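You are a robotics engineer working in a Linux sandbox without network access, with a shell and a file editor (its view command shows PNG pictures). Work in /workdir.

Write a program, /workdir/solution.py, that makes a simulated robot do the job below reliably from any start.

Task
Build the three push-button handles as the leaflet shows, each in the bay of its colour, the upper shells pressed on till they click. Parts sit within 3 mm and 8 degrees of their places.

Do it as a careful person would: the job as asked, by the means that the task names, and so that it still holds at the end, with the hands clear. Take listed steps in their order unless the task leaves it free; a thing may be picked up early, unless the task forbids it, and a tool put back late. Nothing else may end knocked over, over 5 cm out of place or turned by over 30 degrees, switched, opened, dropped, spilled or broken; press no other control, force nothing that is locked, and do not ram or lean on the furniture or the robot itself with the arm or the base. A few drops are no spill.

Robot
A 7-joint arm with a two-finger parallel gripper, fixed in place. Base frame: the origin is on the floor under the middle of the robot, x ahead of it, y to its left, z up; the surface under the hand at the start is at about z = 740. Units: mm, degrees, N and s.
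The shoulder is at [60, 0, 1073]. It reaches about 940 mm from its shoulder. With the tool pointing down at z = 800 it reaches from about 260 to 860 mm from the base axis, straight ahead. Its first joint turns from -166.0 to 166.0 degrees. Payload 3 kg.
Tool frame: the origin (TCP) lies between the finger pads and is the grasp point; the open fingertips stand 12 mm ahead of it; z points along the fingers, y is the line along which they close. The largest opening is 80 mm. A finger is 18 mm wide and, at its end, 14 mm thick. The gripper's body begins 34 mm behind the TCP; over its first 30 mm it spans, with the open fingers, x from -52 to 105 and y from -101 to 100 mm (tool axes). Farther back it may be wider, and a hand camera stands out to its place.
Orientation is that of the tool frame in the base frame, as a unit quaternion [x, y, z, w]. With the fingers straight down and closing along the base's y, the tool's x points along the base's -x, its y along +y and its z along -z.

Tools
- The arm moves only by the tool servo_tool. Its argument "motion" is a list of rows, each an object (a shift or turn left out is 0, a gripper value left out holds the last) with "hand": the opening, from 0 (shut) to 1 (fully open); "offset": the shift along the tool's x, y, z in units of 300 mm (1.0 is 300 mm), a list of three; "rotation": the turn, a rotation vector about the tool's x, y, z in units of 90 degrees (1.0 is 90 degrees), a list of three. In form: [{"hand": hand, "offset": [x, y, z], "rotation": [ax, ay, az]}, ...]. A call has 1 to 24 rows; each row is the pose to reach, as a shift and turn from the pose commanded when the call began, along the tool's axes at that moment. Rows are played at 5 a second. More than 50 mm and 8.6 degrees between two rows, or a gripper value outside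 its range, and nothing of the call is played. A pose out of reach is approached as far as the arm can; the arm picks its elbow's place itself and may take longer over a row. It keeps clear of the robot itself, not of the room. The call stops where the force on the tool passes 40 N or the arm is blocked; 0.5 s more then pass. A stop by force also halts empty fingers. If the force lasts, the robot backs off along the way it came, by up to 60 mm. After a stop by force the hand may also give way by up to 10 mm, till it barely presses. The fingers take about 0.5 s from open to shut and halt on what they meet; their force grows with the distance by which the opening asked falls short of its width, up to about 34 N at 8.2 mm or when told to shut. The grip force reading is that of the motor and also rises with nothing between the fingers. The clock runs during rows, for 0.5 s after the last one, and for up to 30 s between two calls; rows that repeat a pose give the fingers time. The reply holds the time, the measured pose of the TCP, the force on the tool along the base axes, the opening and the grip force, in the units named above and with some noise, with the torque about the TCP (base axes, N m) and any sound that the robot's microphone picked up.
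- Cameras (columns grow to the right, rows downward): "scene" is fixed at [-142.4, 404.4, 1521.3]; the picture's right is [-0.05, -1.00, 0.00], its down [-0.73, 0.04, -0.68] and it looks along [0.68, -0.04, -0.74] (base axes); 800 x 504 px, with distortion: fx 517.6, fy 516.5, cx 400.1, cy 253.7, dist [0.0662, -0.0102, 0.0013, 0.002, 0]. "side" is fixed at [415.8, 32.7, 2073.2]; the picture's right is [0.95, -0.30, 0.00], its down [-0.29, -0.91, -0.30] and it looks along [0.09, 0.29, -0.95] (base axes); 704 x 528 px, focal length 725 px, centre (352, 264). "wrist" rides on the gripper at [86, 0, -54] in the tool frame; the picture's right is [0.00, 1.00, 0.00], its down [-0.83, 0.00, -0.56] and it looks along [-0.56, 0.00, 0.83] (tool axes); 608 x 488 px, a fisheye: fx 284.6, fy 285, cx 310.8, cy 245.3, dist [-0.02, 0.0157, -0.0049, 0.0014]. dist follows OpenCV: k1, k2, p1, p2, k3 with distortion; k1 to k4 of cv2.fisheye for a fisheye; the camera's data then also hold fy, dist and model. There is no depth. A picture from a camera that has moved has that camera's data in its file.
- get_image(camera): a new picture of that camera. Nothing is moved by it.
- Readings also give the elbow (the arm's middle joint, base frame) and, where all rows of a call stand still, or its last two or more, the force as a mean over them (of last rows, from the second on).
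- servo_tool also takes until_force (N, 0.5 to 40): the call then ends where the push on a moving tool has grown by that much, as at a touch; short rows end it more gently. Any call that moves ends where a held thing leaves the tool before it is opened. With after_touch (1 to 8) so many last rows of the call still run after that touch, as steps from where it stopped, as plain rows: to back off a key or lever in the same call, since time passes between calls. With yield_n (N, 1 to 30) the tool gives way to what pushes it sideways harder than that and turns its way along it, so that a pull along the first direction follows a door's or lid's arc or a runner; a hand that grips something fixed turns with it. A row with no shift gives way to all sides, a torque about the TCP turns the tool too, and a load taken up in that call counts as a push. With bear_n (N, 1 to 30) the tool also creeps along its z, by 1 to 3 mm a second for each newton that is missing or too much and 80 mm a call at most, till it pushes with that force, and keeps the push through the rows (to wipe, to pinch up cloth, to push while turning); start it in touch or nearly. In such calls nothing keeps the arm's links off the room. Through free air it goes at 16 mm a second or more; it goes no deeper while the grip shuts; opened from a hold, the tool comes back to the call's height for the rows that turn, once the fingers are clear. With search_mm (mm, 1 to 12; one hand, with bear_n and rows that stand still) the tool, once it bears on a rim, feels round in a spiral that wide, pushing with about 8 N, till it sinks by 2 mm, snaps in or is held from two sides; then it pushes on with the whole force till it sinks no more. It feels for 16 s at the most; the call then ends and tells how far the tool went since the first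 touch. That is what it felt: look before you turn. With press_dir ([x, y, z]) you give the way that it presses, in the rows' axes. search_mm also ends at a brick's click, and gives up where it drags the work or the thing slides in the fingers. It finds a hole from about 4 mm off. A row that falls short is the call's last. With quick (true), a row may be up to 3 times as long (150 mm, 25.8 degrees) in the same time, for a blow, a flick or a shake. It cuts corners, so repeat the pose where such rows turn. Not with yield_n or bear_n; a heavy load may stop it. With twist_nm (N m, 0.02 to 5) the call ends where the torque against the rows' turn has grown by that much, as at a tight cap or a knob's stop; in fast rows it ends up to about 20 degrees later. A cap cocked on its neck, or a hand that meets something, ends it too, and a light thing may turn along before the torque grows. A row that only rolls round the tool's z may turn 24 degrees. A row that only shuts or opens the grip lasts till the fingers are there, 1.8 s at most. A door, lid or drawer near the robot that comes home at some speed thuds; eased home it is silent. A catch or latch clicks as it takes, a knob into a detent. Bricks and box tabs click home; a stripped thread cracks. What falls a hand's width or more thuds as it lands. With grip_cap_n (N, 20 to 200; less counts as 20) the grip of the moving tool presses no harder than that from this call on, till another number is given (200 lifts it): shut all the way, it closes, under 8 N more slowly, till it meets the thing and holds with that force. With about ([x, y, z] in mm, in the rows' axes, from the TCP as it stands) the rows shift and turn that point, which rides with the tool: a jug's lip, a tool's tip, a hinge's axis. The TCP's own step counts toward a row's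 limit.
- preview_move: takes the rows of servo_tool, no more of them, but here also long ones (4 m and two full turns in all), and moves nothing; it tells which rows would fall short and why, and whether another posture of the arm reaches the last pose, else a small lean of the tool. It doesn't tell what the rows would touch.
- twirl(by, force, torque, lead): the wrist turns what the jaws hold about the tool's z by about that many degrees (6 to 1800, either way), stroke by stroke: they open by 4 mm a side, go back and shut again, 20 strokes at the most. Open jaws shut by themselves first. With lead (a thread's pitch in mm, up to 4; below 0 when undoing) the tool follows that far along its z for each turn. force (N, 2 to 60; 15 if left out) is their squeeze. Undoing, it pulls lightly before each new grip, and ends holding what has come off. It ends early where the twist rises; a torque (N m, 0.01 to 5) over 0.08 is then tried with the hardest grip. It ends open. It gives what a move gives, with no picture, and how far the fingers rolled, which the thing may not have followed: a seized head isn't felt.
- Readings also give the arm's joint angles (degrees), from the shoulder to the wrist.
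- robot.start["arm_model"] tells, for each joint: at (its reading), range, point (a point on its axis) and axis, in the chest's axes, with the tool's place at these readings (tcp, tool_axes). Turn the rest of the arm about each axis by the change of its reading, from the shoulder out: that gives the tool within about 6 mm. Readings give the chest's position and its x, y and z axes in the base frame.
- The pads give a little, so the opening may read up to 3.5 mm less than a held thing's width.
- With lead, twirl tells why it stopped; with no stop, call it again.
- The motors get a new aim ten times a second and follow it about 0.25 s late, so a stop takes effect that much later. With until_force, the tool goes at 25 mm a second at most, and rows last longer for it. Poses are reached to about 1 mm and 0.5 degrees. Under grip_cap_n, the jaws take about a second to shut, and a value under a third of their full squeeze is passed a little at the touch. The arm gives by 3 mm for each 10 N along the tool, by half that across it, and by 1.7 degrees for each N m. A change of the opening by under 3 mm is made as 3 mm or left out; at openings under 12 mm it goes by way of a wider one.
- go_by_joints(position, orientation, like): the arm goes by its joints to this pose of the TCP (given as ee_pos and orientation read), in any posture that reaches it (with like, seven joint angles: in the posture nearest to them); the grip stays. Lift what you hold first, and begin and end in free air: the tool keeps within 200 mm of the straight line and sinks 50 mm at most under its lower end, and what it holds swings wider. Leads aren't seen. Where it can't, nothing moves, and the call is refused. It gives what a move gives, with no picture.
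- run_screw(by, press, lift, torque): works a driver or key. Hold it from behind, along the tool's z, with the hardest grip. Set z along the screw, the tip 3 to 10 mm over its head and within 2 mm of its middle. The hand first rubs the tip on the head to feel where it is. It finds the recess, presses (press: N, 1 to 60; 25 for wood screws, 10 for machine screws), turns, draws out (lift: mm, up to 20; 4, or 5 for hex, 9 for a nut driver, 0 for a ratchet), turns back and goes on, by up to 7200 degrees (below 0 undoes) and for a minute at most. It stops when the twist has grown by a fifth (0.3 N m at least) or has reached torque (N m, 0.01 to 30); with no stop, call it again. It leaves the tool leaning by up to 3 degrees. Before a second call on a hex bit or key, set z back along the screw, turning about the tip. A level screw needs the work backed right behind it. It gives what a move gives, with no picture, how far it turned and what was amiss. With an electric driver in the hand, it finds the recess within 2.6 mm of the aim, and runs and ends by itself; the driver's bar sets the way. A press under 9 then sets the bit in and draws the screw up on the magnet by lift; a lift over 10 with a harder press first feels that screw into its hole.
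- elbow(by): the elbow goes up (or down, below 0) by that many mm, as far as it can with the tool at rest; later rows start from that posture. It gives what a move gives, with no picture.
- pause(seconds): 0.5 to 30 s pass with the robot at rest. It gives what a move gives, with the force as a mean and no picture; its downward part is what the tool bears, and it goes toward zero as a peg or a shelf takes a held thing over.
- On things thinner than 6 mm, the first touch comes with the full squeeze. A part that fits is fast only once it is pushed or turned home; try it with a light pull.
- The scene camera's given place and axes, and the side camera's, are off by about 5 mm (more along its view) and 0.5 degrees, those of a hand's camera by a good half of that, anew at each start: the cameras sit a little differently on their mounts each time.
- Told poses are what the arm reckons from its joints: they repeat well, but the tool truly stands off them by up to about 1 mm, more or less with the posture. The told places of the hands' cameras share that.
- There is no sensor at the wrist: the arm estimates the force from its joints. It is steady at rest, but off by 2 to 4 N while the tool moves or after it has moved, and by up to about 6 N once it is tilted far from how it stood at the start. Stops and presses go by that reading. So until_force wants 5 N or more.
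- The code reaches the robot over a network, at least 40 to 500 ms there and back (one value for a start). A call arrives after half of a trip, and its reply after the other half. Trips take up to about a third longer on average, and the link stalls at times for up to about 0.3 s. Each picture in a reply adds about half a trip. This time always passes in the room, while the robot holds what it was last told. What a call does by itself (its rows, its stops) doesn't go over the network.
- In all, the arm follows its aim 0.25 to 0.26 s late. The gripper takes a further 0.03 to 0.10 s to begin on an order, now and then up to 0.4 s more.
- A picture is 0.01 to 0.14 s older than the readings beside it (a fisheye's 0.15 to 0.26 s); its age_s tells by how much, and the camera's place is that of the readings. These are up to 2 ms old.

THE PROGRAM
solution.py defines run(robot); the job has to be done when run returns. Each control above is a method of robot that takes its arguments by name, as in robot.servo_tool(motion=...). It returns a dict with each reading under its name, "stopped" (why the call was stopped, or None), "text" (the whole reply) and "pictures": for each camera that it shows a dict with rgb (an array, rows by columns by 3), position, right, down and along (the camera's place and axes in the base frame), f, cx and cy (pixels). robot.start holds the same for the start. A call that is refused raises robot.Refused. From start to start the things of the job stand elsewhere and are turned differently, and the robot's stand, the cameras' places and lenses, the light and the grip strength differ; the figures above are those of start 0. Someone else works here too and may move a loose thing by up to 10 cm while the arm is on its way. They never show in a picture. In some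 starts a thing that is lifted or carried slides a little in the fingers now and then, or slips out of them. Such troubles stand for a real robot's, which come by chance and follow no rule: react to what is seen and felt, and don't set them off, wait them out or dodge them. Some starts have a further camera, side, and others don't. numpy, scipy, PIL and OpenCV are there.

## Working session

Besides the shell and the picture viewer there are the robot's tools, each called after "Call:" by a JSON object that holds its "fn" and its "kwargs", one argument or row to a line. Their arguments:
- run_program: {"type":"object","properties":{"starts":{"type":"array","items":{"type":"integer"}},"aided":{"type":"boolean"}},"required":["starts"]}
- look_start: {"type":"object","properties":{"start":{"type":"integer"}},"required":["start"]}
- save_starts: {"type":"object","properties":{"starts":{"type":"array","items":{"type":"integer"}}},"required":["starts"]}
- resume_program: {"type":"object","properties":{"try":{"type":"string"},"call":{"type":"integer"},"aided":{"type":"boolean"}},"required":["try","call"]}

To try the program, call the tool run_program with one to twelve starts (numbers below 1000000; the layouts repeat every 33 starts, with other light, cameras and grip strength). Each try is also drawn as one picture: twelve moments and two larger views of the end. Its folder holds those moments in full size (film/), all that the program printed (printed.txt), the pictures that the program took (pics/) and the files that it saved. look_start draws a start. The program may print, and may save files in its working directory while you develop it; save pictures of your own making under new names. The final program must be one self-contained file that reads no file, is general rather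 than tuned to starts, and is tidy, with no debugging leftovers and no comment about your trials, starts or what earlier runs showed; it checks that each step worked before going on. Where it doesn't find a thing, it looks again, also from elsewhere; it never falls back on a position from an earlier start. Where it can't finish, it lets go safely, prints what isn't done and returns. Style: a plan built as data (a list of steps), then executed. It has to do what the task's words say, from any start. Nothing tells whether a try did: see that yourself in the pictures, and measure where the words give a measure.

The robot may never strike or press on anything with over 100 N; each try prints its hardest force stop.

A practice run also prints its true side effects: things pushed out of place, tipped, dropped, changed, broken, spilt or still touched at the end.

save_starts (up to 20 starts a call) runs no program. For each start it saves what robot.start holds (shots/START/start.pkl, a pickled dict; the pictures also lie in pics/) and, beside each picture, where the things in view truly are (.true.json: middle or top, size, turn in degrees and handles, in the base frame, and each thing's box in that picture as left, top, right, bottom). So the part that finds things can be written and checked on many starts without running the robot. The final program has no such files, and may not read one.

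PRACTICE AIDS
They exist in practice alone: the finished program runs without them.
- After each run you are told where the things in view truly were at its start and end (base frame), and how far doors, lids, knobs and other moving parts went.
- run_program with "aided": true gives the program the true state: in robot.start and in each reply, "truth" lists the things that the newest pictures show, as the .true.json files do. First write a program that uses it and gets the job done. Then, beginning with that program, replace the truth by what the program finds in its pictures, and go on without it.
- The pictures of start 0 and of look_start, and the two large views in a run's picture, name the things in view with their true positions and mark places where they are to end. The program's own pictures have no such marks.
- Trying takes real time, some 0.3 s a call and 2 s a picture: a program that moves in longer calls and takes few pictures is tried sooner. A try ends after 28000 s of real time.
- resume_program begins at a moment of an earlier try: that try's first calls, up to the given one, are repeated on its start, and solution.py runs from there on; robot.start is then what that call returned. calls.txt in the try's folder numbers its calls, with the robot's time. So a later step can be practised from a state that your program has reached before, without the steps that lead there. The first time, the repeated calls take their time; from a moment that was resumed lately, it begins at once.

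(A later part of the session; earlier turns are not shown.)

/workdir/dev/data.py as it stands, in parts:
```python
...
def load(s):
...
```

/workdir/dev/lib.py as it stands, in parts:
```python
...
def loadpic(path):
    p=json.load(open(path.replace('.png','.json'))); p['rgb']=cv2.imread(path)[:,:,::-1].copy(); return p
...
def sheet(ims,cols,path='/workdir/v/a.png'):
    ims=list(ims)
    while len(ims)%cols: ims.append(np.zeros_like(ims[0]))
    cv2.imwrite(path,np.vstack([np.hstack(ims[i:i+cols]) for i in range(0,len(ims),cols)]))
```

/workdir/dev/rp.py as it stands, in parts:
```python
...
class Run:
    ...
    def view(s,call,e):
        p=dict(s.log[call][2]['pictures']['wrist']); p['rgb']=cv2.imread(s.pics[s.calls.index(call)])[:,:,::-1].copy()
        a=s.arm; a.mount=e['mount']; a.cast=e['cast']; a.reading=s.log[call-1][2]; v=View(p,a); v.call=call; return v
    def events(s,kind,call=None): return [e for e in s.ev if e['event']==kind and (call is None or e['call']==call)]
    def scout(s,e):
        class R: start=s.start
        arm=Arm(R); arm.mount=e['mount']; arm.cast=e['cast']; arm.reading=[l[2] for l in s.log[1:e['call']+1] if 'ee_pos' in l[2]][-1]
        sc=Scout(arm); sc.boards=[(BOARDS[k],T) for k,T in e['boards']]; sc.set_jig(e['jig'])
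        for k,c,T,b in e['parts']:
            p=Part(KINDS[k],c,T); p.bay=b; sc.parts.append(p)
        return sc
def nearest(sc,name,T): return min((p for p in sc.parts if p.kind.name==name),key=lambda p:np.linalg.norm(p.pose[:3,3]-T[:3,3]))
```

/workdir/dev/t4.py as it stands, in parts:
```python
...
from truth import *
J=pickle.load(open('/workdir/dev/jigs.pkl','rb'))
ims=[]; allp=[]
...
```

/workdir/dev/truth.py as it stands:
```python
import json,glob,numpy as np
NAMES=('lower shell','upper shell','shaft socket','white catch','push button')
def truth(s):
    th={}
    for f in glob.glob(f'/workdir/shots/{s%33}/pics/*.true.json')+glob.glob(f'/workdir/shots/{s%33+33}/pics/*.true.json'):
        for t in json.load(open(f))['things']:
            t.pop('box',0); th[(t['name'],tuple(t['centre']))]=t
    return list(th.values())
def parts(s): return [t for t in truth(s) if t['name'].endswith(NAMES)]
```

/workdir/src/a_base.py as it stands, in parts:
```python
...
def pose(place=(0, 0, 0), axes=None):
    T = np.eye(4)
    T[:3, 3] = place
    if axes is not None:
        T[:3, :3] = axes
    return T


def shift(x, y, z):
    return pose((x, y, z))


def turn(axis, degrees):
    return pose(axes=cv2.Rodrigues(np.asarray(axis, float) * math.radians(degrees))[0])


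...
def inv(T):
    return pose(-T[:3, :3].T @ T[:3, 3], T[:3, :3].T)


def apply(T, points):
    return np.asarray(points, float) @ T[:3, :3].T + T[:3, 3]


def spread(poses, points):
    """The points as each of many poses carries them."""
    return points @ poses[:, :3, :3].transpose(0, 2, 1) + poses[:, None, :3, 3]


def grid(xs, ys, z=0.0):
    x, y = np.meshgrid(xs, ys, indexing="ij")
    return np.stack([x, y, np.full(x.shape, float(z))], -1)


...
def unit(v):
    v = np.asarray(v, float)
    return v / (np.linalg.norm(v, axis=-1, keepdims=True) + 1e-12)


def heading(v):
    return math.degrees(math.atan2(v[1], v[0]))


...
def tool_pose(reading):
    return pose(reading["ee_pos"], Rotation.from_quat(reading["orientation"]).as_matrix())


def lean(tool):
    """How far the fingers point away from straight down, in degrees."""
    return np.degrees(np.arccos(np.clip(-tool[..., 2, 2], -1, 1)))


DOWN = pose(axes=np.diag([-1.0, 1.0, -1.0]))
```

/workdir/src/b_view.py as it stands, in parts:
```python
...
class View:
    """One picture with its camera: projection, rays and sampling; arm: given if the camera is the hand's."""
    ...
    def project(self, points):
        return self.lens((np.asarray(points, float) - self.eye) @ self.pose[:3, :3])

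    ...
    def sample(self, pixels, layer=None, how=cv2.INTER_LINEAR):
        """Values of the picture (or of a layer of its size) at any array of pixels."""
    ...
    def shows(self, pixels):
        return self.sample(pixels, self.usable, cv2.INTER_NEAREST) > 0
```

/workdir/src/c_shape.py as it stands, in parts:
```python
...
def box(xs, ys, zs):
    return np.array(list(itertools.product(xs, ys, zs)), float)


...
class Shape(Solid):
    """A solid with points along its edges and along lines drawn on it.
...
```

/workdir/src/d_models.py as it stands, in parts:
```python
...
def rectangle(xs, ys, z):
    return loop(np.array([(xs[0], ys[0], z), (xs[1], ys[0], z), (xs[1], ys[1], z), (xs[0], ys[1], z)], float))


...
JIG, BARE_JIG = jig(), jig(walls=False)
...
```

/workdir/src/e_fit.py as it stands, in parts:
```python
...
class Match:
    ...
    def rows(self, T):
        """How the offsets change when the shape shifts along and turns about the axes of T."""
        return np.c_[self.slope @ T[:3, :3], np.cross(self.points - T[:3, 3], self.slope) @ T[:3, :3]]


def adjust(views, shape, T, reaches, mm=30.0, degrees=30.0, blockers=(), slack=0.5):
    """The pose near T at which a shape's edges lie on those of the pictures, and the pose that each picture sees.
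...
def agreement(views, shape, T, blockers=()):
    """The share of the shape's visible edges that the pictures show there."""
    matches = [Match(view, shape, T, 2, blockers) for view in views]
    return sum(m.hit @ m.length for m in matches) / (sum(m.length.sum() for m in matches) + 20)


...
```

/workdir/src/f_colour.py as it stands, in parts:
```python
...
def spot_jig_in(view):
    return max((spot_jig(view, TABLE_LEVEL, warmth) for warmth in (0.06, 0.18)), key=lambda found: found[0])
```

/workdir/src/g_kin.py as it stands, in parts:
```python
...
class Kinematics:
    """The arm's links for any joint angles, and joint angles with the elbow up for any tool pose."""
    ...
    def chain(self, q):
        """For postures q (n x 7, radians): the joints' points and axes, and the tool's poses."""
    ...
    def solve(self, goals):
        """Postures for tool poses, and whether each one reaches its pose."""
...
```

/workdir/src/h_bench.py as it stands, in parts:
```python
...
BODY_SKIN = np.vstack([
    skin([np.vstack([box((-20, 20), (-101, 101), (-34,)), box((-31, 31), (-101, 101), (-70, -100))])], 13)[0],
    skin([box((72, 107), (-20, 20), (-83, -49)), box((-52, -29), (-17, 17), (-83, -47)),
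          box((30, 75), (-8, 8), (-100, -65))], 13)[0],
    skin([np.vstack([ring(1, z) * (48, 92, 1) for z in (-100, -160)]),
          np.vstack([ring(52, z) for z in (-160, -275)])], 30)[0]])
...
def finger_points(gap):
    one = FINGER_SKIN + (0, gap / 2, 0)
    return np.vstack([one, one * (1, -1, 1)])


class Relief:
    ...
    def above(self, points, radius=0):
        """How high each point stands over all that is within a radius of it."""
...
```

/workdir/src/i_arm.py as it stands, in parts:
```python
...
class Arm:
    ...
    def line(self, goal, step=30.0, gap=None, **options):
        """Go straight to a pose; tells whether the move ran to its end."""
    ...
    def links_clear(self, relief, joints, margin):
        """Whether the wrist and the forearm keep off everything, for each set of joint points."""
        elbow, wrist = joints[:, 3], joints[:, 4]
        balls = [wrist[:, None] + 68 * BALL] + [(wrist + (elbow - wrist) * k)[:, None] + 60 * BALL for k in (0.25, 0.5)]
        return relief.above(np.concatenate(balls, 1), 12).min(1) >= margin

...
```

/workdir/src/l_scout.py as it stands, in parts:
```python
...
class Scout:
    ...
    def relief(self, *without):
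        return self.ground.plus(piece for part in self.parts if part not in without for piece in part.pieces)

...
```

```bash
cd /workdir/dev; export OMP_NUM_THREADS=1 OPENBLAS_NUM_THREADS=1; cat > t25.py <<'E'
from rp import *
ims=[]
for n in sys.argv[1:]:
    r=Run(n); e=r.events('identify')[0]; V=[r.view(c,e) for c in r.calls[7:] if c<=e['call']]
    P=grid(np.arange(330,-400,-1.5),np.arange(500,-450,-1.5),-8); W=apply(e['jig'],P); best=np.zeros(P.shape[:2]); im=np.zeros(P.shape[:2]+(3,),np.float32)
    for v in V:
        px=v.project(W); w=v.shows(px)/np.linalg.norm(W-v.eye,axis=-1); m=w>best; best[m]=w[m]; im[m]=v.sample(px)[m]
    im=np.ascontiguousarray(im[:,:,::-1]).astype(np.uint8); f=lambda x,y:(int((500-y)/1.5),int((330-x)/1.5))
    cv2.line(im,f(195,-214),f(195,214),(0,255,0),1); cv2.line(im,f(195,352),f(195,500),(0,255,0),1); cv2.rectangle(im,f(117,355),f(-92,487),(0,255,0),1); cv2.line(im,f(-390,-425),f(330,-425),(0,255,0),1)
    ims.append(im)
sheet(ims,2)
E
python3 t25.py 013_start0 013_start3 013_start7 013_start16
```

```text
(no output)
```

View /workdir/v/a.png

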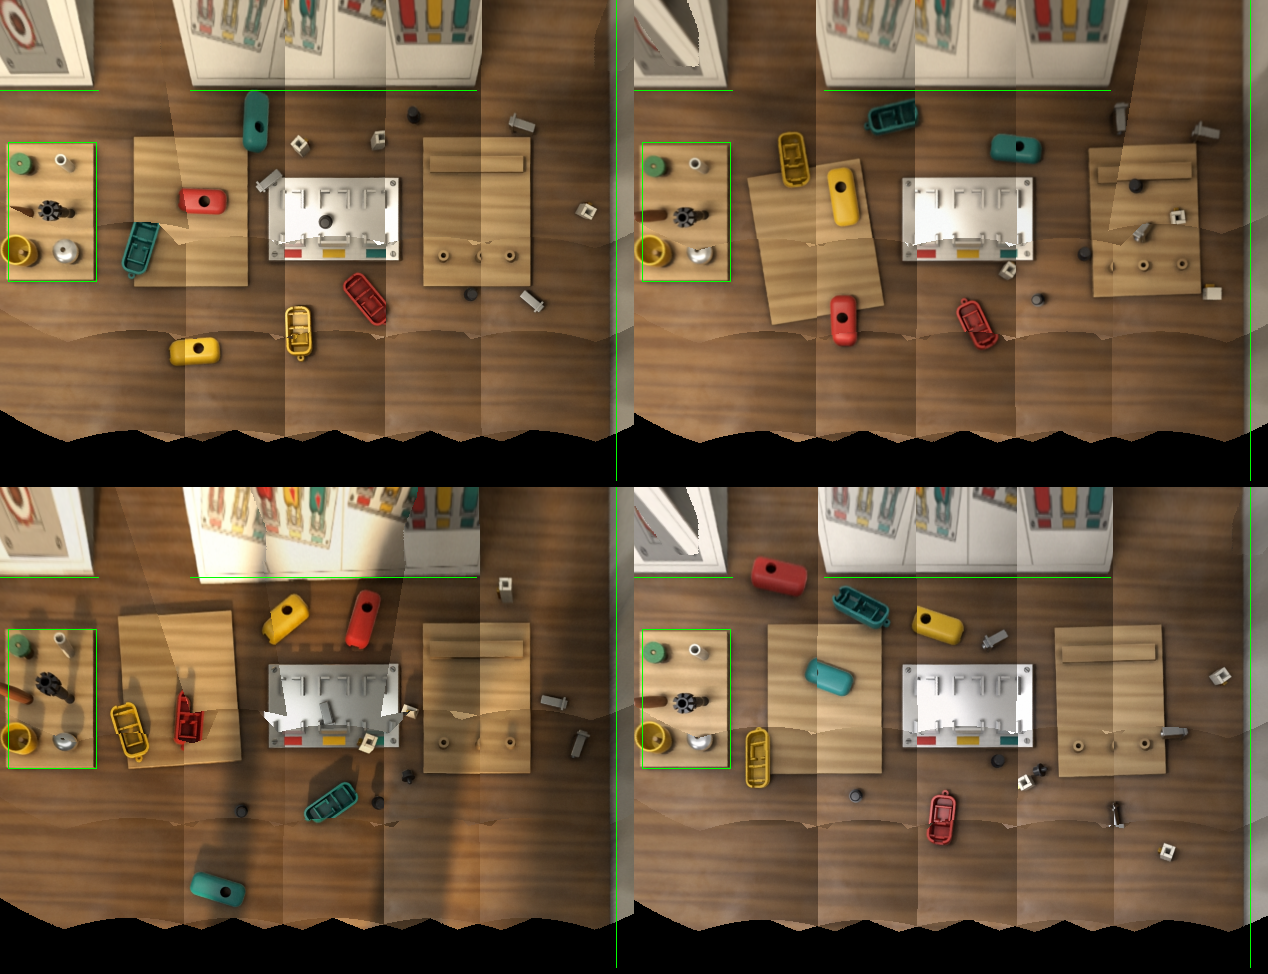

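```bash
cd /workdir/dev; export OMP_NUM_THREADS=1 OPENBLAS_NUM_THREADS=1; cat > t26.py <<'E'
from lib import *
ims=[]; Js={}
for s in range(33):
    v=View(loadpic(f'/workdir/shots/{s}/pics/000_scene.png')); sc,J=spot_jig_in(v)
    if J is None or sc<.5: print(s,sc); ims.append(np.zeros((100,317,3),np.uint8)); continue
    J=adjust([v],JIG,J,(4,3,2,2),(10,10,.1),(.01,.01,5),slack=.01)[0]; Js[s]=J
    P=grid(np.arange(330,30,-3),np.arange(500,-450,-3),-8); im=np.ascontiguousarray(v.sample(v.project(apply(J,P)))[:,:,::-1]).astype(np.uint8); f=lambda x,y:(int((500-y)/3),int((330-x)/3))
    cv2.line(im,f(195,-214),f(195,214),(0,255,0),1); cv2.line(im,f(195,352),f(195,500),(0,255,0),1); cv2.rectangle(im,f(117,355),f(-92,487),(0,255,0),1); cv2.line(im,f(-390,-425),f(330,-425),(0,255,0),1)
    cv2.putText(im,str(s),(3,14),0,.5,(0,0,255),1); ims.append(im)
pickle.dump(Js,open('jigs.pkl','wb'))
sheet(ims,4)
E
python3 t26.py
```

```text
(no output)
```

View /workdir/v/a.png

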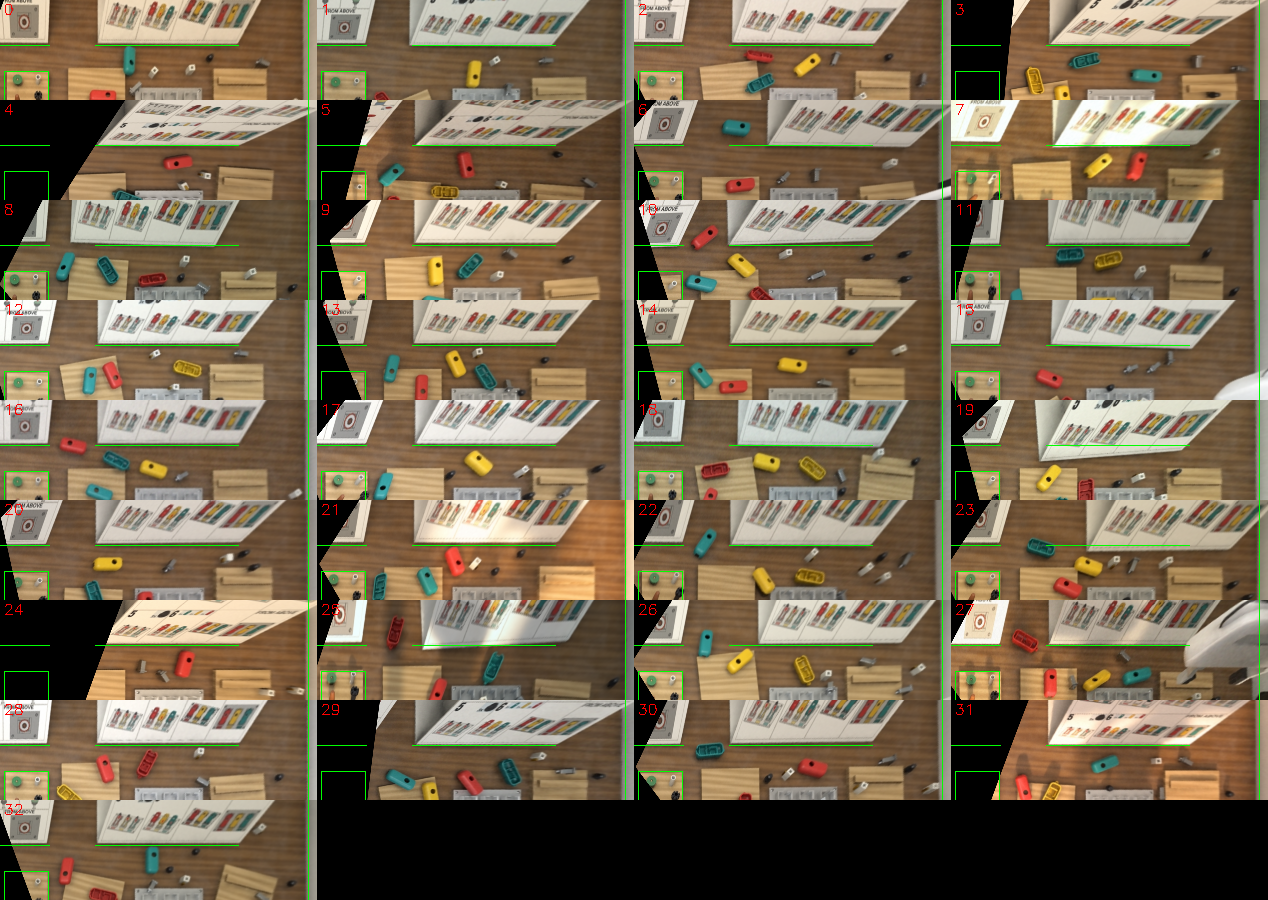

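```bash
cd /workdir/dev; export OMP_NUM_THREADS=1 OPENBLAS_NUM_THREADS=1; cat > t27.py <<'E'
from rp import *
from truth import *
r=Run('013_start3'); arm=r.arm; K=arm.kinematics
print(np.degrees(K.range).T, K.shoulder)
for ln in (0,15,30,40,45,50,55,60):
    R=np.arange(700,1000,2.); tools=np.array([turn(Z,15)@shift(x,0,755)@turn(Y,-ln)@DOWN for x in R]); q,f=K.solve(tools); i=np.flatnonzero(f)[-1]
    tools2=tools@turn(Z,180); f2=K.solve(tools2)[1]
    print(ln,R[i],R[np.flatnonzero(f2)[-1]] if f2.any() else None,np.degrees(q[i]).round(),'body low %.0f / %.0f'%(apply(tools[i],BODY_SKIN)[:,2].min()-740,apply(tools2[i],BODY_SKIN)[:,2].min()-740))
Js=pickle.load(open('jigs.pkl','rb')); rows=[]
for s in range(33):
    st=pickle.load(open(f'/workdir/shots/{s}/start.pkl','rb')); sh=Kinematics(st).shoulder
    for t in parts(s):
        d=np.linalg.norm((np.array(t['centre'])-sh)[:2]); rows.append((d,s,t['name'],t['centre'],t['yaw'],t['tilt'],apply(inv(Js[s]),t['centre'])[:2].round(),sh.round()))
for q in sorted(rows,key=lambda q:-q[0])[:16]: print('%.0f'%q[0],*q[1:])
print(np.array([apply(inv(Js[s]),t['centre'])[:2] for s in range(33) for t in truth(s) if 'silver' in t['name']]).round().T)
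E
python3 t27.py; grep -m6 -A6 "fit the socket in the teal" ../runs/013_start3/trace.txt | head -8 | cut -c1-170
```

```text
[[-164.  -99. -164.    6. -164.  -33. -209.]
 [ 164.   99.  164.  174.  164.  179.  119.]] [  60.    -0.1 1072.9]
0 856.0 854.0 [16. 82.  0. 32.  0. 67.  1.] body low 49 / 49
15 900.0 900.0 [16. 82.  0. 35. -0. 48.  1.] body low 35 / 43
30 932.0 932.0 [16. 86.  0. 33. -1. 30.  2.] body low 4 / 30
40 942.0 942.0 [16. 88.  0. 36. -2. 16.  3.] body low -16 / 18
45 946.0 944.0 [16. 92.  0. 31. -3. 12.  3.] body low -26 / 11
50 944.0 944.0 [15. 91.  0. 36. -6.  3.  7.] body low -35 / 5
55 942.0 942.0 [ 14.  94.   0.  33. -16.  -2.  16.] body low -45 / -1
60 936.0 936.0 [ 19.  95.   0.  34.  19.  -9. -17.] body low -53 / -7
884 3 metal shaft socket [912.0, 236.0, 748.0] -142.0 6 [ 119. -347.] [  60.   -0. 1073.]
882 7 white catch [804.0, 474.0, 749.0] -136.0 0 [ 163. -252.] [  60.    0. 1073.]
877 22 teal upper shell [466.0, 777.0, 749.0] -80.0 0 [189. 275.] [  60.   -0. 1073.]
868 26 white catch [892.0, 246.0, 749.0] 176.0 0 [ 106. -321.] [  60.   -0. 1073.]
865 32 white catch [875.0, -291.0, 749.0] -41.0 0 [ 230. -261.] [  60.   -0. 1073.]
862 26 teal upper shell [506.0, 738.0, 752.0] -54.0 6 [182. 300.] [  60.   -0. 1073.]
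861 22 metal shaft socket [859.0, 320.0, 748.0] 110.0 6 [ 146. -326.] [  60.   -0. 1073.]
851 14 white catch [810.0, -403.0, 749.0] -69.0 0 [ 165. -259.] [  60.    0. 1073.]
850 3 metal shaft socket [837.0, 344.0, 748.0] 142.0 6 [ 142. -218.] [  60.   -0. 1073.]
849 2 black push button [824.0, 369.0, 750.0] 127.0 0 [ 153. -240.] [  60.   -0. 1073.]
847 18 black push button [853.0, 298.0, 759.0] -7.0 0 [ 122. -319.] [  60.    0. 1073.]
843 17 black push button [852.0, 288.0, 750.0] -91.0 0 [ 114. -326.] [  60.    0. 1073.]
843 10 black push button [791.0, -419.0, 750.0] -68.0 0 [ 153. -281.] [  60.    0. 1073.]
838 22 black push button [808.0, 377.0, 750.0] 36.0 0 [ 150. -250.] [  60.   -0. 1073.]
838 29 black push button [450.0, 741.0, 750.0] 122.0 0 [  88. -327.] [  60.   -0. 1073.]
835 7 yellow upper shell [544.0, 681.0, 749.0] -96.0 0 [130.  79.] [  60.    0. 1073.]
[[-48. -59. -57. -66. -67. -58. -59. -54. -63. -50.]
 [400. 395. 405. 387. 398. 391. 392. 386. 389. 395.]]
[319] ===== fit the socket in the teal bay t=476
[319] choose_grasp NONE (1.1s)
[320]     go_by_joints stop: None ['hardest press of base, trunk or arm so far: 42 N'] z 55.5 F [0.1, 1.0, 0.1] gap 23.9
[321]     pause stop: None ['hardest press of base, trunk or arm so far: 42 N'] z 55.9 F [-0.1, 1.2, 0.0] gap 23.9
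[323]     go_by_joints stop: None ['hardest press of base, trunk or arm so far: 42 N'] z 56.1 F [0.2, 0.6, 0.4] gap 23.9
[324]     go_by_joints stop: None ['hardest press of base, trunk or arm so far: 42 N'] z 112.8 F [0.1, 1.2, 0.4] gap 23.9
[325]     go_by_joints stop: None ['hardest press of base, trunk or arm so far: 42 N'] z 112.4 F [0.3, 1.9, 1.5] gap 23.9
--
```

```bash
cd /workdir; grep -c "hardest press" runs/013_start*/trace.txt; grep -m1 -B8 "hardest press" runs/013_start3/trace.txt | cut -c1-190; cd dev; cat > t28.py <<'E'
from rp import *
r=Run(sys.argv[1]); J=r.ev[-1]['jig']; K=r.arm.kinematics
for c in range(int(sys.argv[2]),int(sys.argv[3])):
    n,k,o=r.log[c]
    if 'ee_pos' not in o: continue
    T=inv(J)@tool_pose(o); q=np.radians(o['joint angles']); P=apply(inv(J),K.chain(q[None])[0][0])
    print(c,n[:6],T[:3,3].round(),'lean %.0f'%lean(T),'z',T[:3,2],'x',T[:3,0],o['joint angles'],'wrist',P[4].round(),'j7',P[6].round(),'F',o['wrist_force'],(o['stopped'] or '')[:50],[l for l in o['text'].split('\n') if 'hardest' in l])
E
```

```text
runs/013_start0/trace.txt:0
runs/013_start16/trace.txt:0
runs/013_start3/trace.txt:353
runs/013_start7/trace.txt:0
[137] identify CLEAR yellow lower mid [450.  649.9 751.9] r 3932 e 0.60/0.49 p 0.95 b 0  yaw 50.0 tilt 11.9 views [125, 131, 137] (0.8s)
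[137] choose_grasp lower direct False firm True w 34 open 44 lean 48 roll 1 yaw 51 tip [-20.72   0.     9.36] (0.3s)
[143] identify CLEAR yellow lower mid [450.1 650.1 752.1] r 3773 e 0.61/0.67 p 0.95 b 0  yaw 50.1 tilt 11.9 views [131, 137, 143] (0.9s)
[143] choose_grasp lower direct False firm True w 34 open 44 lean 48 roll 1 yaw 51 tip [-20.72   0.     9.36] (0.3s)
[148] take gap 33.3 (0.1s)
[148] STUCK no free way for the hand
[151] REFUSED go_by_joints it found no way there; nothing moved
[152] REFUSED go_by_joints it found no way there; nothing moved
[156]     servo_tool stop: stopped in row 6: the arm was blocked (forearm on something outside) ['the forearm leant on something, up to 42 N', 'hardest press of base, trunk or arm so far: 42
```

```bash
cd /workdir/dev; export OMP_NUM_THREADS=1 OPENBLAS_NUM_THREADS=1; grep -m1 -B16 -A10 "hardest press" ../runs/013_start3/trace.txt | cut -c1-170 | grep -v "^.1[56].. .*stop: None"; python3 t28.py 013_start3 146 162
```

```text
[112] register [-0.5  -0.09 -0.22] yaw 0.03 (0.1s)
[115] sink lower True off [ 0.48 -0.17 -0.51] calls 2 (0.0s)
[116] let_go lower at [-0.06 61.6  -1.89] yaw 0.0 tilt 0.1 F [0.5, 0.4, 0.0] (0.0s)
[122] measure lower red off [ 0.17 -0.23 -1.08] yaw -0.0 tilt 0.3 agree [0.56] (0.0s)
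[122] ===== fit the lower in the yellow bay t=191
[122] choose_grasp lower direct False firm True w 34 open 44 lean 48 roll -0 yaw 50 tip [-14.26   0.    12.55] (0.4s)
[131] identify CLEAR yellow lower mid [450.6 650.  751.2] r 2681 e 0.55/0.55 p 0.99 b 0  yaw 50.0 tilt 11.4 views [125, 131] (0.6s)
[131] choose_grasp lower direct False firm False w 34 open 44 lean 14 roll -9 yaw 50 tip [ 6.   -0.    7.25] (0.6s)
[137] identify CLEAR yellow lower mid [450.  649.9 751.9] r 3932 e 0.60/0.49 p 0.95 b 0  yaw 50.0 tilt 11.9 views [125, 131, 137] (0.8s)
[137] choose_grasp lower direct False firm True w 34 open 44 lean 48 roll 1 yaw 51 tip [-20.72   0.     9.36] (0.3s)
[143] identify CLEAR yellow lower mid [450.1 650.1 752.1] r 3773 e 0.61/0.67 p 0.95 b 0  yaw 50.1 tilt 11.9 views [131, 137, 143] (0.9s)
[143] choose_grasp lower direct False firm True w 34 open 44 lean 48 roll 1 yaw 51 tip [-20.72   0.     9.36] (0.3s)
[148] take gap 33.3 (0.1s)
[148] STUCK no free way for the hand
[151] REFUSED go_by_joints it found no way there; nothing moved
[152] REFUSED go_by_joints it found no way there; nothing moved
[156]     servo_tool stop: stopped in row 6: the arm was blocked (forearm on something outside) ['the forearm leant on something, up to 42 N', 'hardest press of base, tru
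[157] let_go lower at [-172.42   26.14    1.12] yaw 45.2 tilt 5.0 F [-0.2, 1.3, -2.0] (0.0s)
[158] ===== fit the lower in the yellow bay t=250
[158] choose_grasp lower direct True firm True w 34 open 44 lean 10 roll 0 yaw 90 tip [ 1.22 -0.    4.36] (0.5s)
146 servo_ [ 55. 263.  19.] lean 48 z [ 0.74  0.06 -0.67] x [0.66 0.07 0.74] [69.9, 57.7, -6.8, 102.8, 18.3, -27.6, -181.5] wrist [-157.  248.   92.] j7 [-19. 258.  86.] F [-0.1, 2.6, -1.1]  []
147 servo_ [ 55. 263.  19.] lean 48 z [ 0.74  0.07 -0.67] x [0.66 0.07 0.74] [69.3, 57.7, -6.4, 102.9, 17.4, -27.7, -181.5] wrist [-157.  245.   91.] j7 [-19. 257.  85.] F [0.7, 1.4, -0.7]  []
148 servo_ [ 54. 263.  55.] lean 48 z [ 0.74  0.07 -0.67] x [0.66 0.07 0.74] [70.4, 52.2, -7.7, 106.6, 17.3, -25.8, -181.3] wrist [-157.  245.  128.] j7 [-19. 256. 122.] F [0.5, 1.2, -1.7]  []
149 servo_ [ 55. 264.  85.] lean 48 z [ 0.74  0.07 -0.67] x [0.66 0.07 0.74] [71.6, 48.0, -9.0, 109.0, 17.4, -23.8, -181.3] wrist [-157.  245.  158.] j7 [-19. 257. 152.] F [1.1, 1.9, -1.6]  []
150 servo_ [ 54. 264. 205.] lean 48 z [ 0.74  0.07 -0.67] x [0.66 0.07 0.74] [79.7, 32.8, -18.1, 114.8, 17.9, -13.0, -181.4] wrist [-158.  246.  278.] j7 [-20. 257. 272.] F [0.3, 2.4, -1.9]  []
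151 go_by_ [-50. 105. 205.] lean 48 z [ 0.74  0.06 -0.67] x [0.67 0.08 0.74] [47.1, 16.4, -2.7, 141.9, -9.9, -26.5, -175.0] wrist [-261.   77.  278.] j7 [-124.   98.  272.] F [0.4, 1.6, -1.0]  []
152 servo_ [-149.    2.  169.] lean 55 z [ 0.58  0.58 -0.57] x [0.4  0.41 0.82] [-29.8, 42.6, 43.4, 122.7, -122.2, -32.6, -138.3] wrist [-253. -186.  234.] j7 [-207.  -56.  227.] F [0.8, 1.3, -2.6]  []
153 servo_ [-194.    6.  170.] lean 55 z [ 0.58  0.58 -0.57] x [0.4  0.41 0.82] [-41.1, 42.3, 50.0, 131.5, -124.5, -29.5, -141.4] wrist [-303. -181.  232.] j7 [-252.  -52.  227.] F [0.8, 1.0, -2.6]  []
154 servo_ [-193.    6.   49.] lean 55 z [ 0.58  0.58 -0.57] x [0.4  0.41 0.82] [-39.4, 64.2, 43.1, 125.5, -128.4, -19.7, -154.1] wrist [-318. -173.  103.] j7 [-251.  -51.  106.] F [1.0, 1.8, -2.7]  []
155 servo_ [-194.    6.   25.] lean 55 z [ 0.58  0.58 -0.57] x [0.4  0.41 0.82] [-39.0, 68.1, 41.6, 123.3, -129.3, -18.9, -155.8] wrist [-320. -173.   78.] j7 [-252.  -53.   83.] F [-0.3, 0.9, -2.8]  []
156 servo_ [-193.    5.   19.] lean 55 z [ 0.58  0.58 -0.57] x [0.4  0.41 0.82] [-38.7, 69.0, 41.2, 122.6, -129.5, -18.8, -156.2] wrist [-320. -173.   72.] j7 [-251.  -53.   77.] F [-0.1, 1.1, -2.1] stopped in row 6: the arm was blocked (forearm on  ['hardest press of base, trunk or arm so far: 42 N']
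157 servo_ [-193.    5.   19.] lean 55 z [ 0.58  0.58 -0.57] x [0.4  0.41 0.82] [-38.7, 69.0, 41.2, 122.6, -129.5, -18.8, -156.2] wrist [-320. -173.   72.] j7 [-251.  -53.   77.] F [-0.2, 1.3, -2.0]  ['hardest press of base, trunk or arm so far: 42 N']
158 servo_ [-193.    6.   55.] lean 55 z [ 0.58  0.58 -0.57] x [0.4  0.41 0.82] [-39.4, 63.1, 43.3, 125.9, -128.2, -20.1, -153.4] wrist [-317. -174.  109.] j7 [-252.  -52.  112.] F [1.1, 1.5, -2.1]  ['hardest press of base, trunk or arm so far: 42 N']
159 servo_ [-193.    6.   80.] lean 55 z [ 0.58  0.58 -0.58] x [0.41 0.41 0.82] [-39.8, 58.8, 44.9, 127.8, -127.1, -21.3, -151.2] wrist [-314. -175.  136.] j7 [-251.  -51.  137.] F [0.6, 1.2, -2.2]  ['hardest press of base, trunk or arm so far: 42 N']
160 go_by_ [-191.  -54.   80.] lean 0 z [-0.  0. -1.] x [0.26 0.97 0.  ] [28.3, 15.1, 0.1, 141.9, -0.2, 23.1, 88.6] wrist [-276.  -29.  287.] j7 [-191.  -54.  180.] F [1.5, 0.3, 0.7]  ['hardest press of base, trunk or arm so far: 42 N']
161 servo_ [-191.  -54.   56.] lean 0 z [-0. -0. -1.] x [ 0.25  0.97 -0.  ] [28.3, 19.0, 0.1, 141.3, -0.2, 19.8, 88.5] wrist [-276.  -29.  263.] j7 [-191.  -54.  156.] F [0.1, 1.2, 1.4]  ['hardest press of base, trunk or arm so far: 42 N']
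```

```bash
cd /workdir/dev; export OMP_NUM_THREADS=1 OPENBLAS_NUM_THREADS=1; cat > t29.py <<'E'
from rp import *
r=Run('013_start3'); K=r.arm.kinematics; J=r.ev[-1]['jig']
print(np.degrees(K.at)); print(K.axes); print(K.points); print(K.tool)
P,A,T=K.chain(np.radians([r.log[156][2]['joint angles']])); print(apply(inv(J),P[0])); print(A[0])
for c in (151,152): pass
log=pickle.load(open(r.dir+'/trace.pkl','rb'))[1]
for l in log:
    if isinstance(l[2],str): print(l[0],np.round(l[1].get('position')),np.round(l[1].get('like')),l[2])
def balls(q):
    P,A,T=K.chain(q[None]); P,A=P[0],A[0]; f=unit(P[3]-P[4]); return P,A,f
ims=[]
for s,cam in ((0,'scene'),(0,'side'),(4,'scene'),(27,'scene')):
    st=pickle.load(open(f'/workdir/shots/{s}/start.pkl','rb')); K=Kinematics(st); v=View(st['pictures'][cam]); im=np.ascontiguousarray(st['pictures'][cam]['rgb'][:,:,::-1])
    P,A=K.points,K.axes; side=A[5]*np.sign(A[5]@np.cross(Z,P[4]-P[0])); f=A[4]*np.sign(A[4]@(P[3]-P[4])); print(s,side@A[5],f@A[4])
    for back,off,rad in ((0,0,56),(0,78,55),(70,85,42),(140,55,50),(220,0,60)):
        c=P[4]+back*f+off*side; p=v.project(c); d=(c-v.eye)@v.pose[:3,2]; cv2.circle(im,(int(p[0]),int(p[1])),int(rad*v.focal[0]/d),(0,255,0),1)
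    ims.append(cv2.resize(im,(700,450)))
sheet(ims,2)
E
python3 t29.py
```

```text
[ 69.49 -17.     0.22 138.12   0.06  58.88  69.67]
[[ 0.    0.    1.  ]
 [-0.94  0.35  0.  ]
 [-0.1  -0.27  0.96]
 [-0.94  0.35 -0.  ]
 [ 0.3   0.8  -0.52]
 [-0.94  0.35 -0.  ]
 [ 0.    0.   -1.  ]]
[[  60.    -0.1 1072.9]
 [  60.    -0.1 1072.9]
 [  27.6  -86.7 1375.1]
 [  55.   -12.7 1399.2]
 [ 183.9  335.6 1271.4]
 [ 183.9  335.6 1271.4]
 [ 214.5  418.1 1164.4]]
[[  -1.     0.     0.   214.7]
 [   0.     1.     0.   418.1]
 [   0.     0.    -1.  1064.6]
 [   0.     0.     0.     1. ]]
[[-647.73   79.95  324.55]
 [-647.73   79.95  324.55]
 [-614.25 -213.16  437.87]
 [-557.77 -229.1   379.87]
 [-320.21 -172.76   72.21]
 [-320.21 -172.76   72.21]
 [-251.1   -52.78   76.58]]
[[ 0.    0.    1.  ]
 [ 0.63  0.78  0.  ]
 [ 0.73 -0.58  0.36]
 [ 0.29  0.73  0.61]
 [ 0.13  0.61 -0.78]
 [-0.91 -0.23 -0.33]
 [ 0.    0.82 -0.57]]
go_by_joints [468. 296. 917.] [ 25.   7.   0. 142.  90.  48.  39.] it found no way there; nothing moved
go_by_joints [434. 267. 917.] [ 23.   1.   0. 149.  90.  49.  37.] it found no way there; nothing moved
0 0.9999999999979999 -0.9999999999979998
0 0.9999999999979999 -0.9999999999979998
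4 0.9999999999979999 -0.9999999999979998
27 0.9999999999979999 -0.9999999999979999
```

View /workdir/v/a.png

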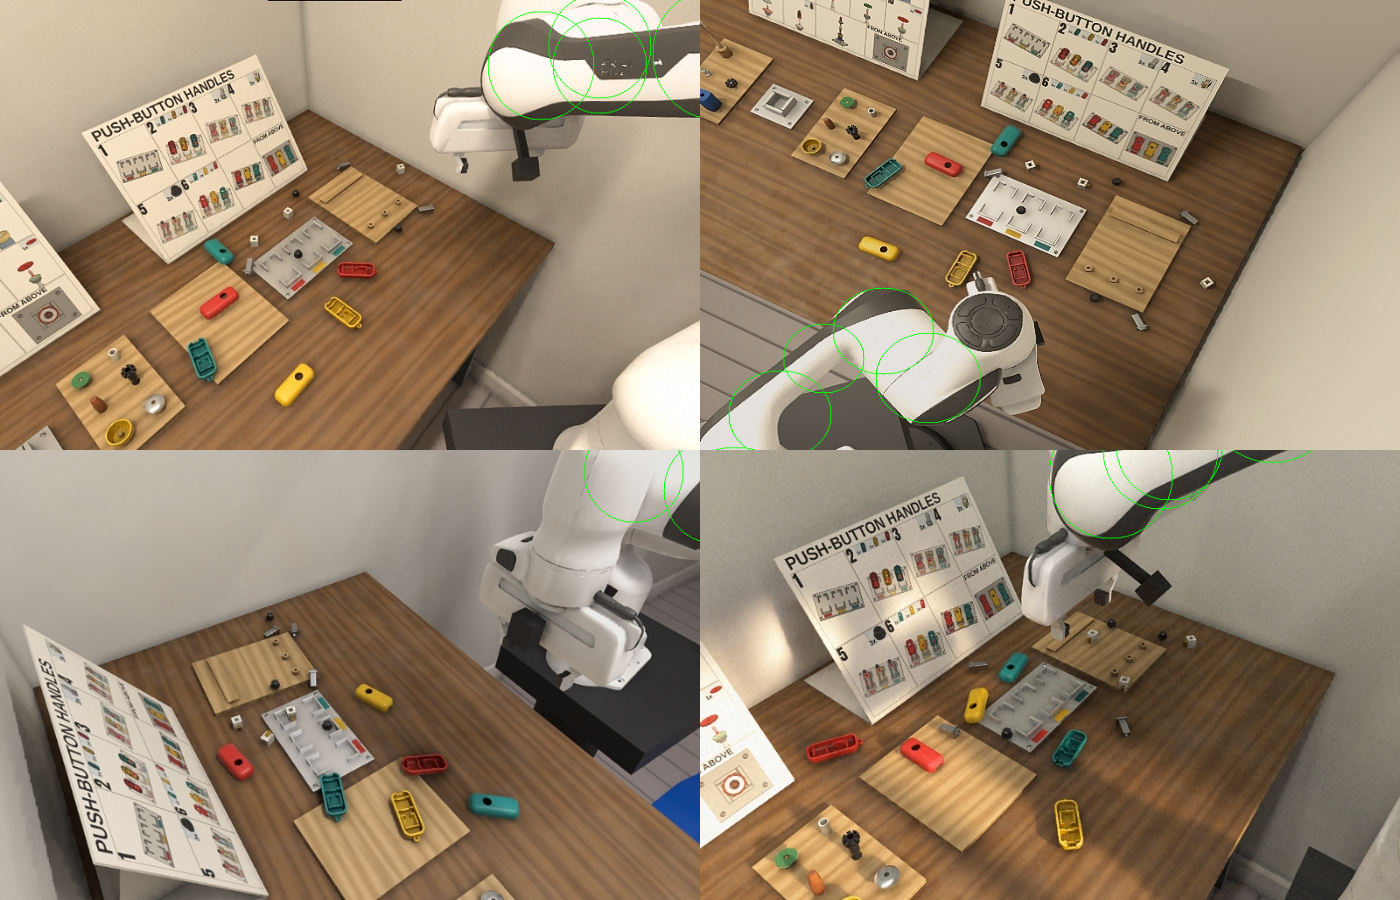

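```bash
cd /workdir/dev; export OMP_NUM_THREADS=1 OPENBLAS_NUM_THREADS=1; cat > t30.py <<'E'
from rp import *
for n in ('013_start0','013_start3','013_start7','013_start16'):
    r=Run(n); e=r.events('identify')[0]; J=e['jig']; V=[r.view(c,e) for c in r.calls[7:22]]; V=[v for v in V if apply(inv(J),v.eye)[0]>-150]
    for hw in (210,):
        sh=Shape([box((0,1),(-hw,hw),(0,297))],step=6,skip=lambda p:p[:,0]>.5)
        T=adjust(V,sh,J@shift(198,0,-8)@turn(Y,30),(16,12,8,6,4,3,2,2),(20,20,20),5)[0]
        L=inv(J)@T; print(n,len(V),L[:3,3],L[:3,2],heading(L[:3,1])-90,agreement(V,sh,T))
r=Run('013_start0'); e=r.events('grasp',287)[0]; sc=r.scout(e); arm=sc.arm; arm.reading=r.log[292][2]; J=sc.jig
print((inv(J)@arm.at)[:3], arm.reading['joint angles'])
rel=sc.relief(nearest(sc,'socket',e['part'][2])); goal=tool_pose(r.log[294][2]); print((inv(J)@goal)[:3],r.log[294][0],r.log[294][2]['joint angles'])
pts=np.vstack([finger_points(35)[::3],BODY_SKIN])
for rise in (0,25,60,120):
    P,f=arm.kinematics.solve([shift(0,0,rise)@arm.at,shift(0,0,rise)@goal]); way=np.linspace(P[0],P[1],30); j,_,T=arm.kinematics.chain(way)
    print(rise,f,[rel.above(spread(T,pts),k).min(1).round()[::3] for k in (1,12)],arm.links_clear(rel,j,0).all())
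E
python3 t30.py
```

```text
013_start0 10 [196.61  -0.21  -2.68] [0.51 0.   0.86] 0.009047143652921363 0.893416362613111
013_start3 10 [196.45  -0.05  -2.75] [ 0.5  -0.    0.86] 0.0635672934904079 0.7132058985972738
013_start7 10 [188.03 -10.96  -4.1 ] [0.5  0.02 0.87] 1.7861552700995702 0.7306344631411223
013_start16 10 [196.97   0.09  -2.51] [ 0.5  -0.    0.86] 0.01830071229446162 0.8426873932975016
[[   0.95   -0.25    0.19  136.16]
 [  -0.27   -0.96    0.05 -283.27]
 [   0.17   -0.1    -0.98   47.12]] [23.2, 73.5, 4.1, 43.5, 3.6, 53.8, -187.5]
[[   0.95    0.26    0.17 -184.16]
 [   0.26   -0.96    0.05 -284.67]
 [   0.18   -0.     -0.98   47.82]] go_by_joints [17.4, 25.9, -0.8, 132.7, 28.0, 15.9, 109.8]
0 [ True  True] [array([38., 29., 27., 22., 30., 34., 35., 30., 37., 40.]), array([   31.,    26.,    17.,    19., -1888., -1888.,    35.,    27.,    37.,    40.])] True
25 [ True  True] [array([63., 55., 54., 55., 58., 62., 64., 64., 65., 66.]), array([   56.,    53.,    44., -1860., -1859., -1884.,    64.,    55.,    64.,    66.])] True
60 [ True False] [array([ 98.,  96.,  92.,  94.,  98., 101., 104., 103., 102., 102.]), array([   91.,    89., -1817., -1842., -1818., -1858., -1803.,    94.,   101.,   102.])] True
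120 [ True False] [array([158., 161., 157., 161., 165., 169., 171., 170., 167., 164.]), array([  151.,   152., -1784., -1786., -1772., -1796., -1758.,   163.,   166.,   164.])] True
```

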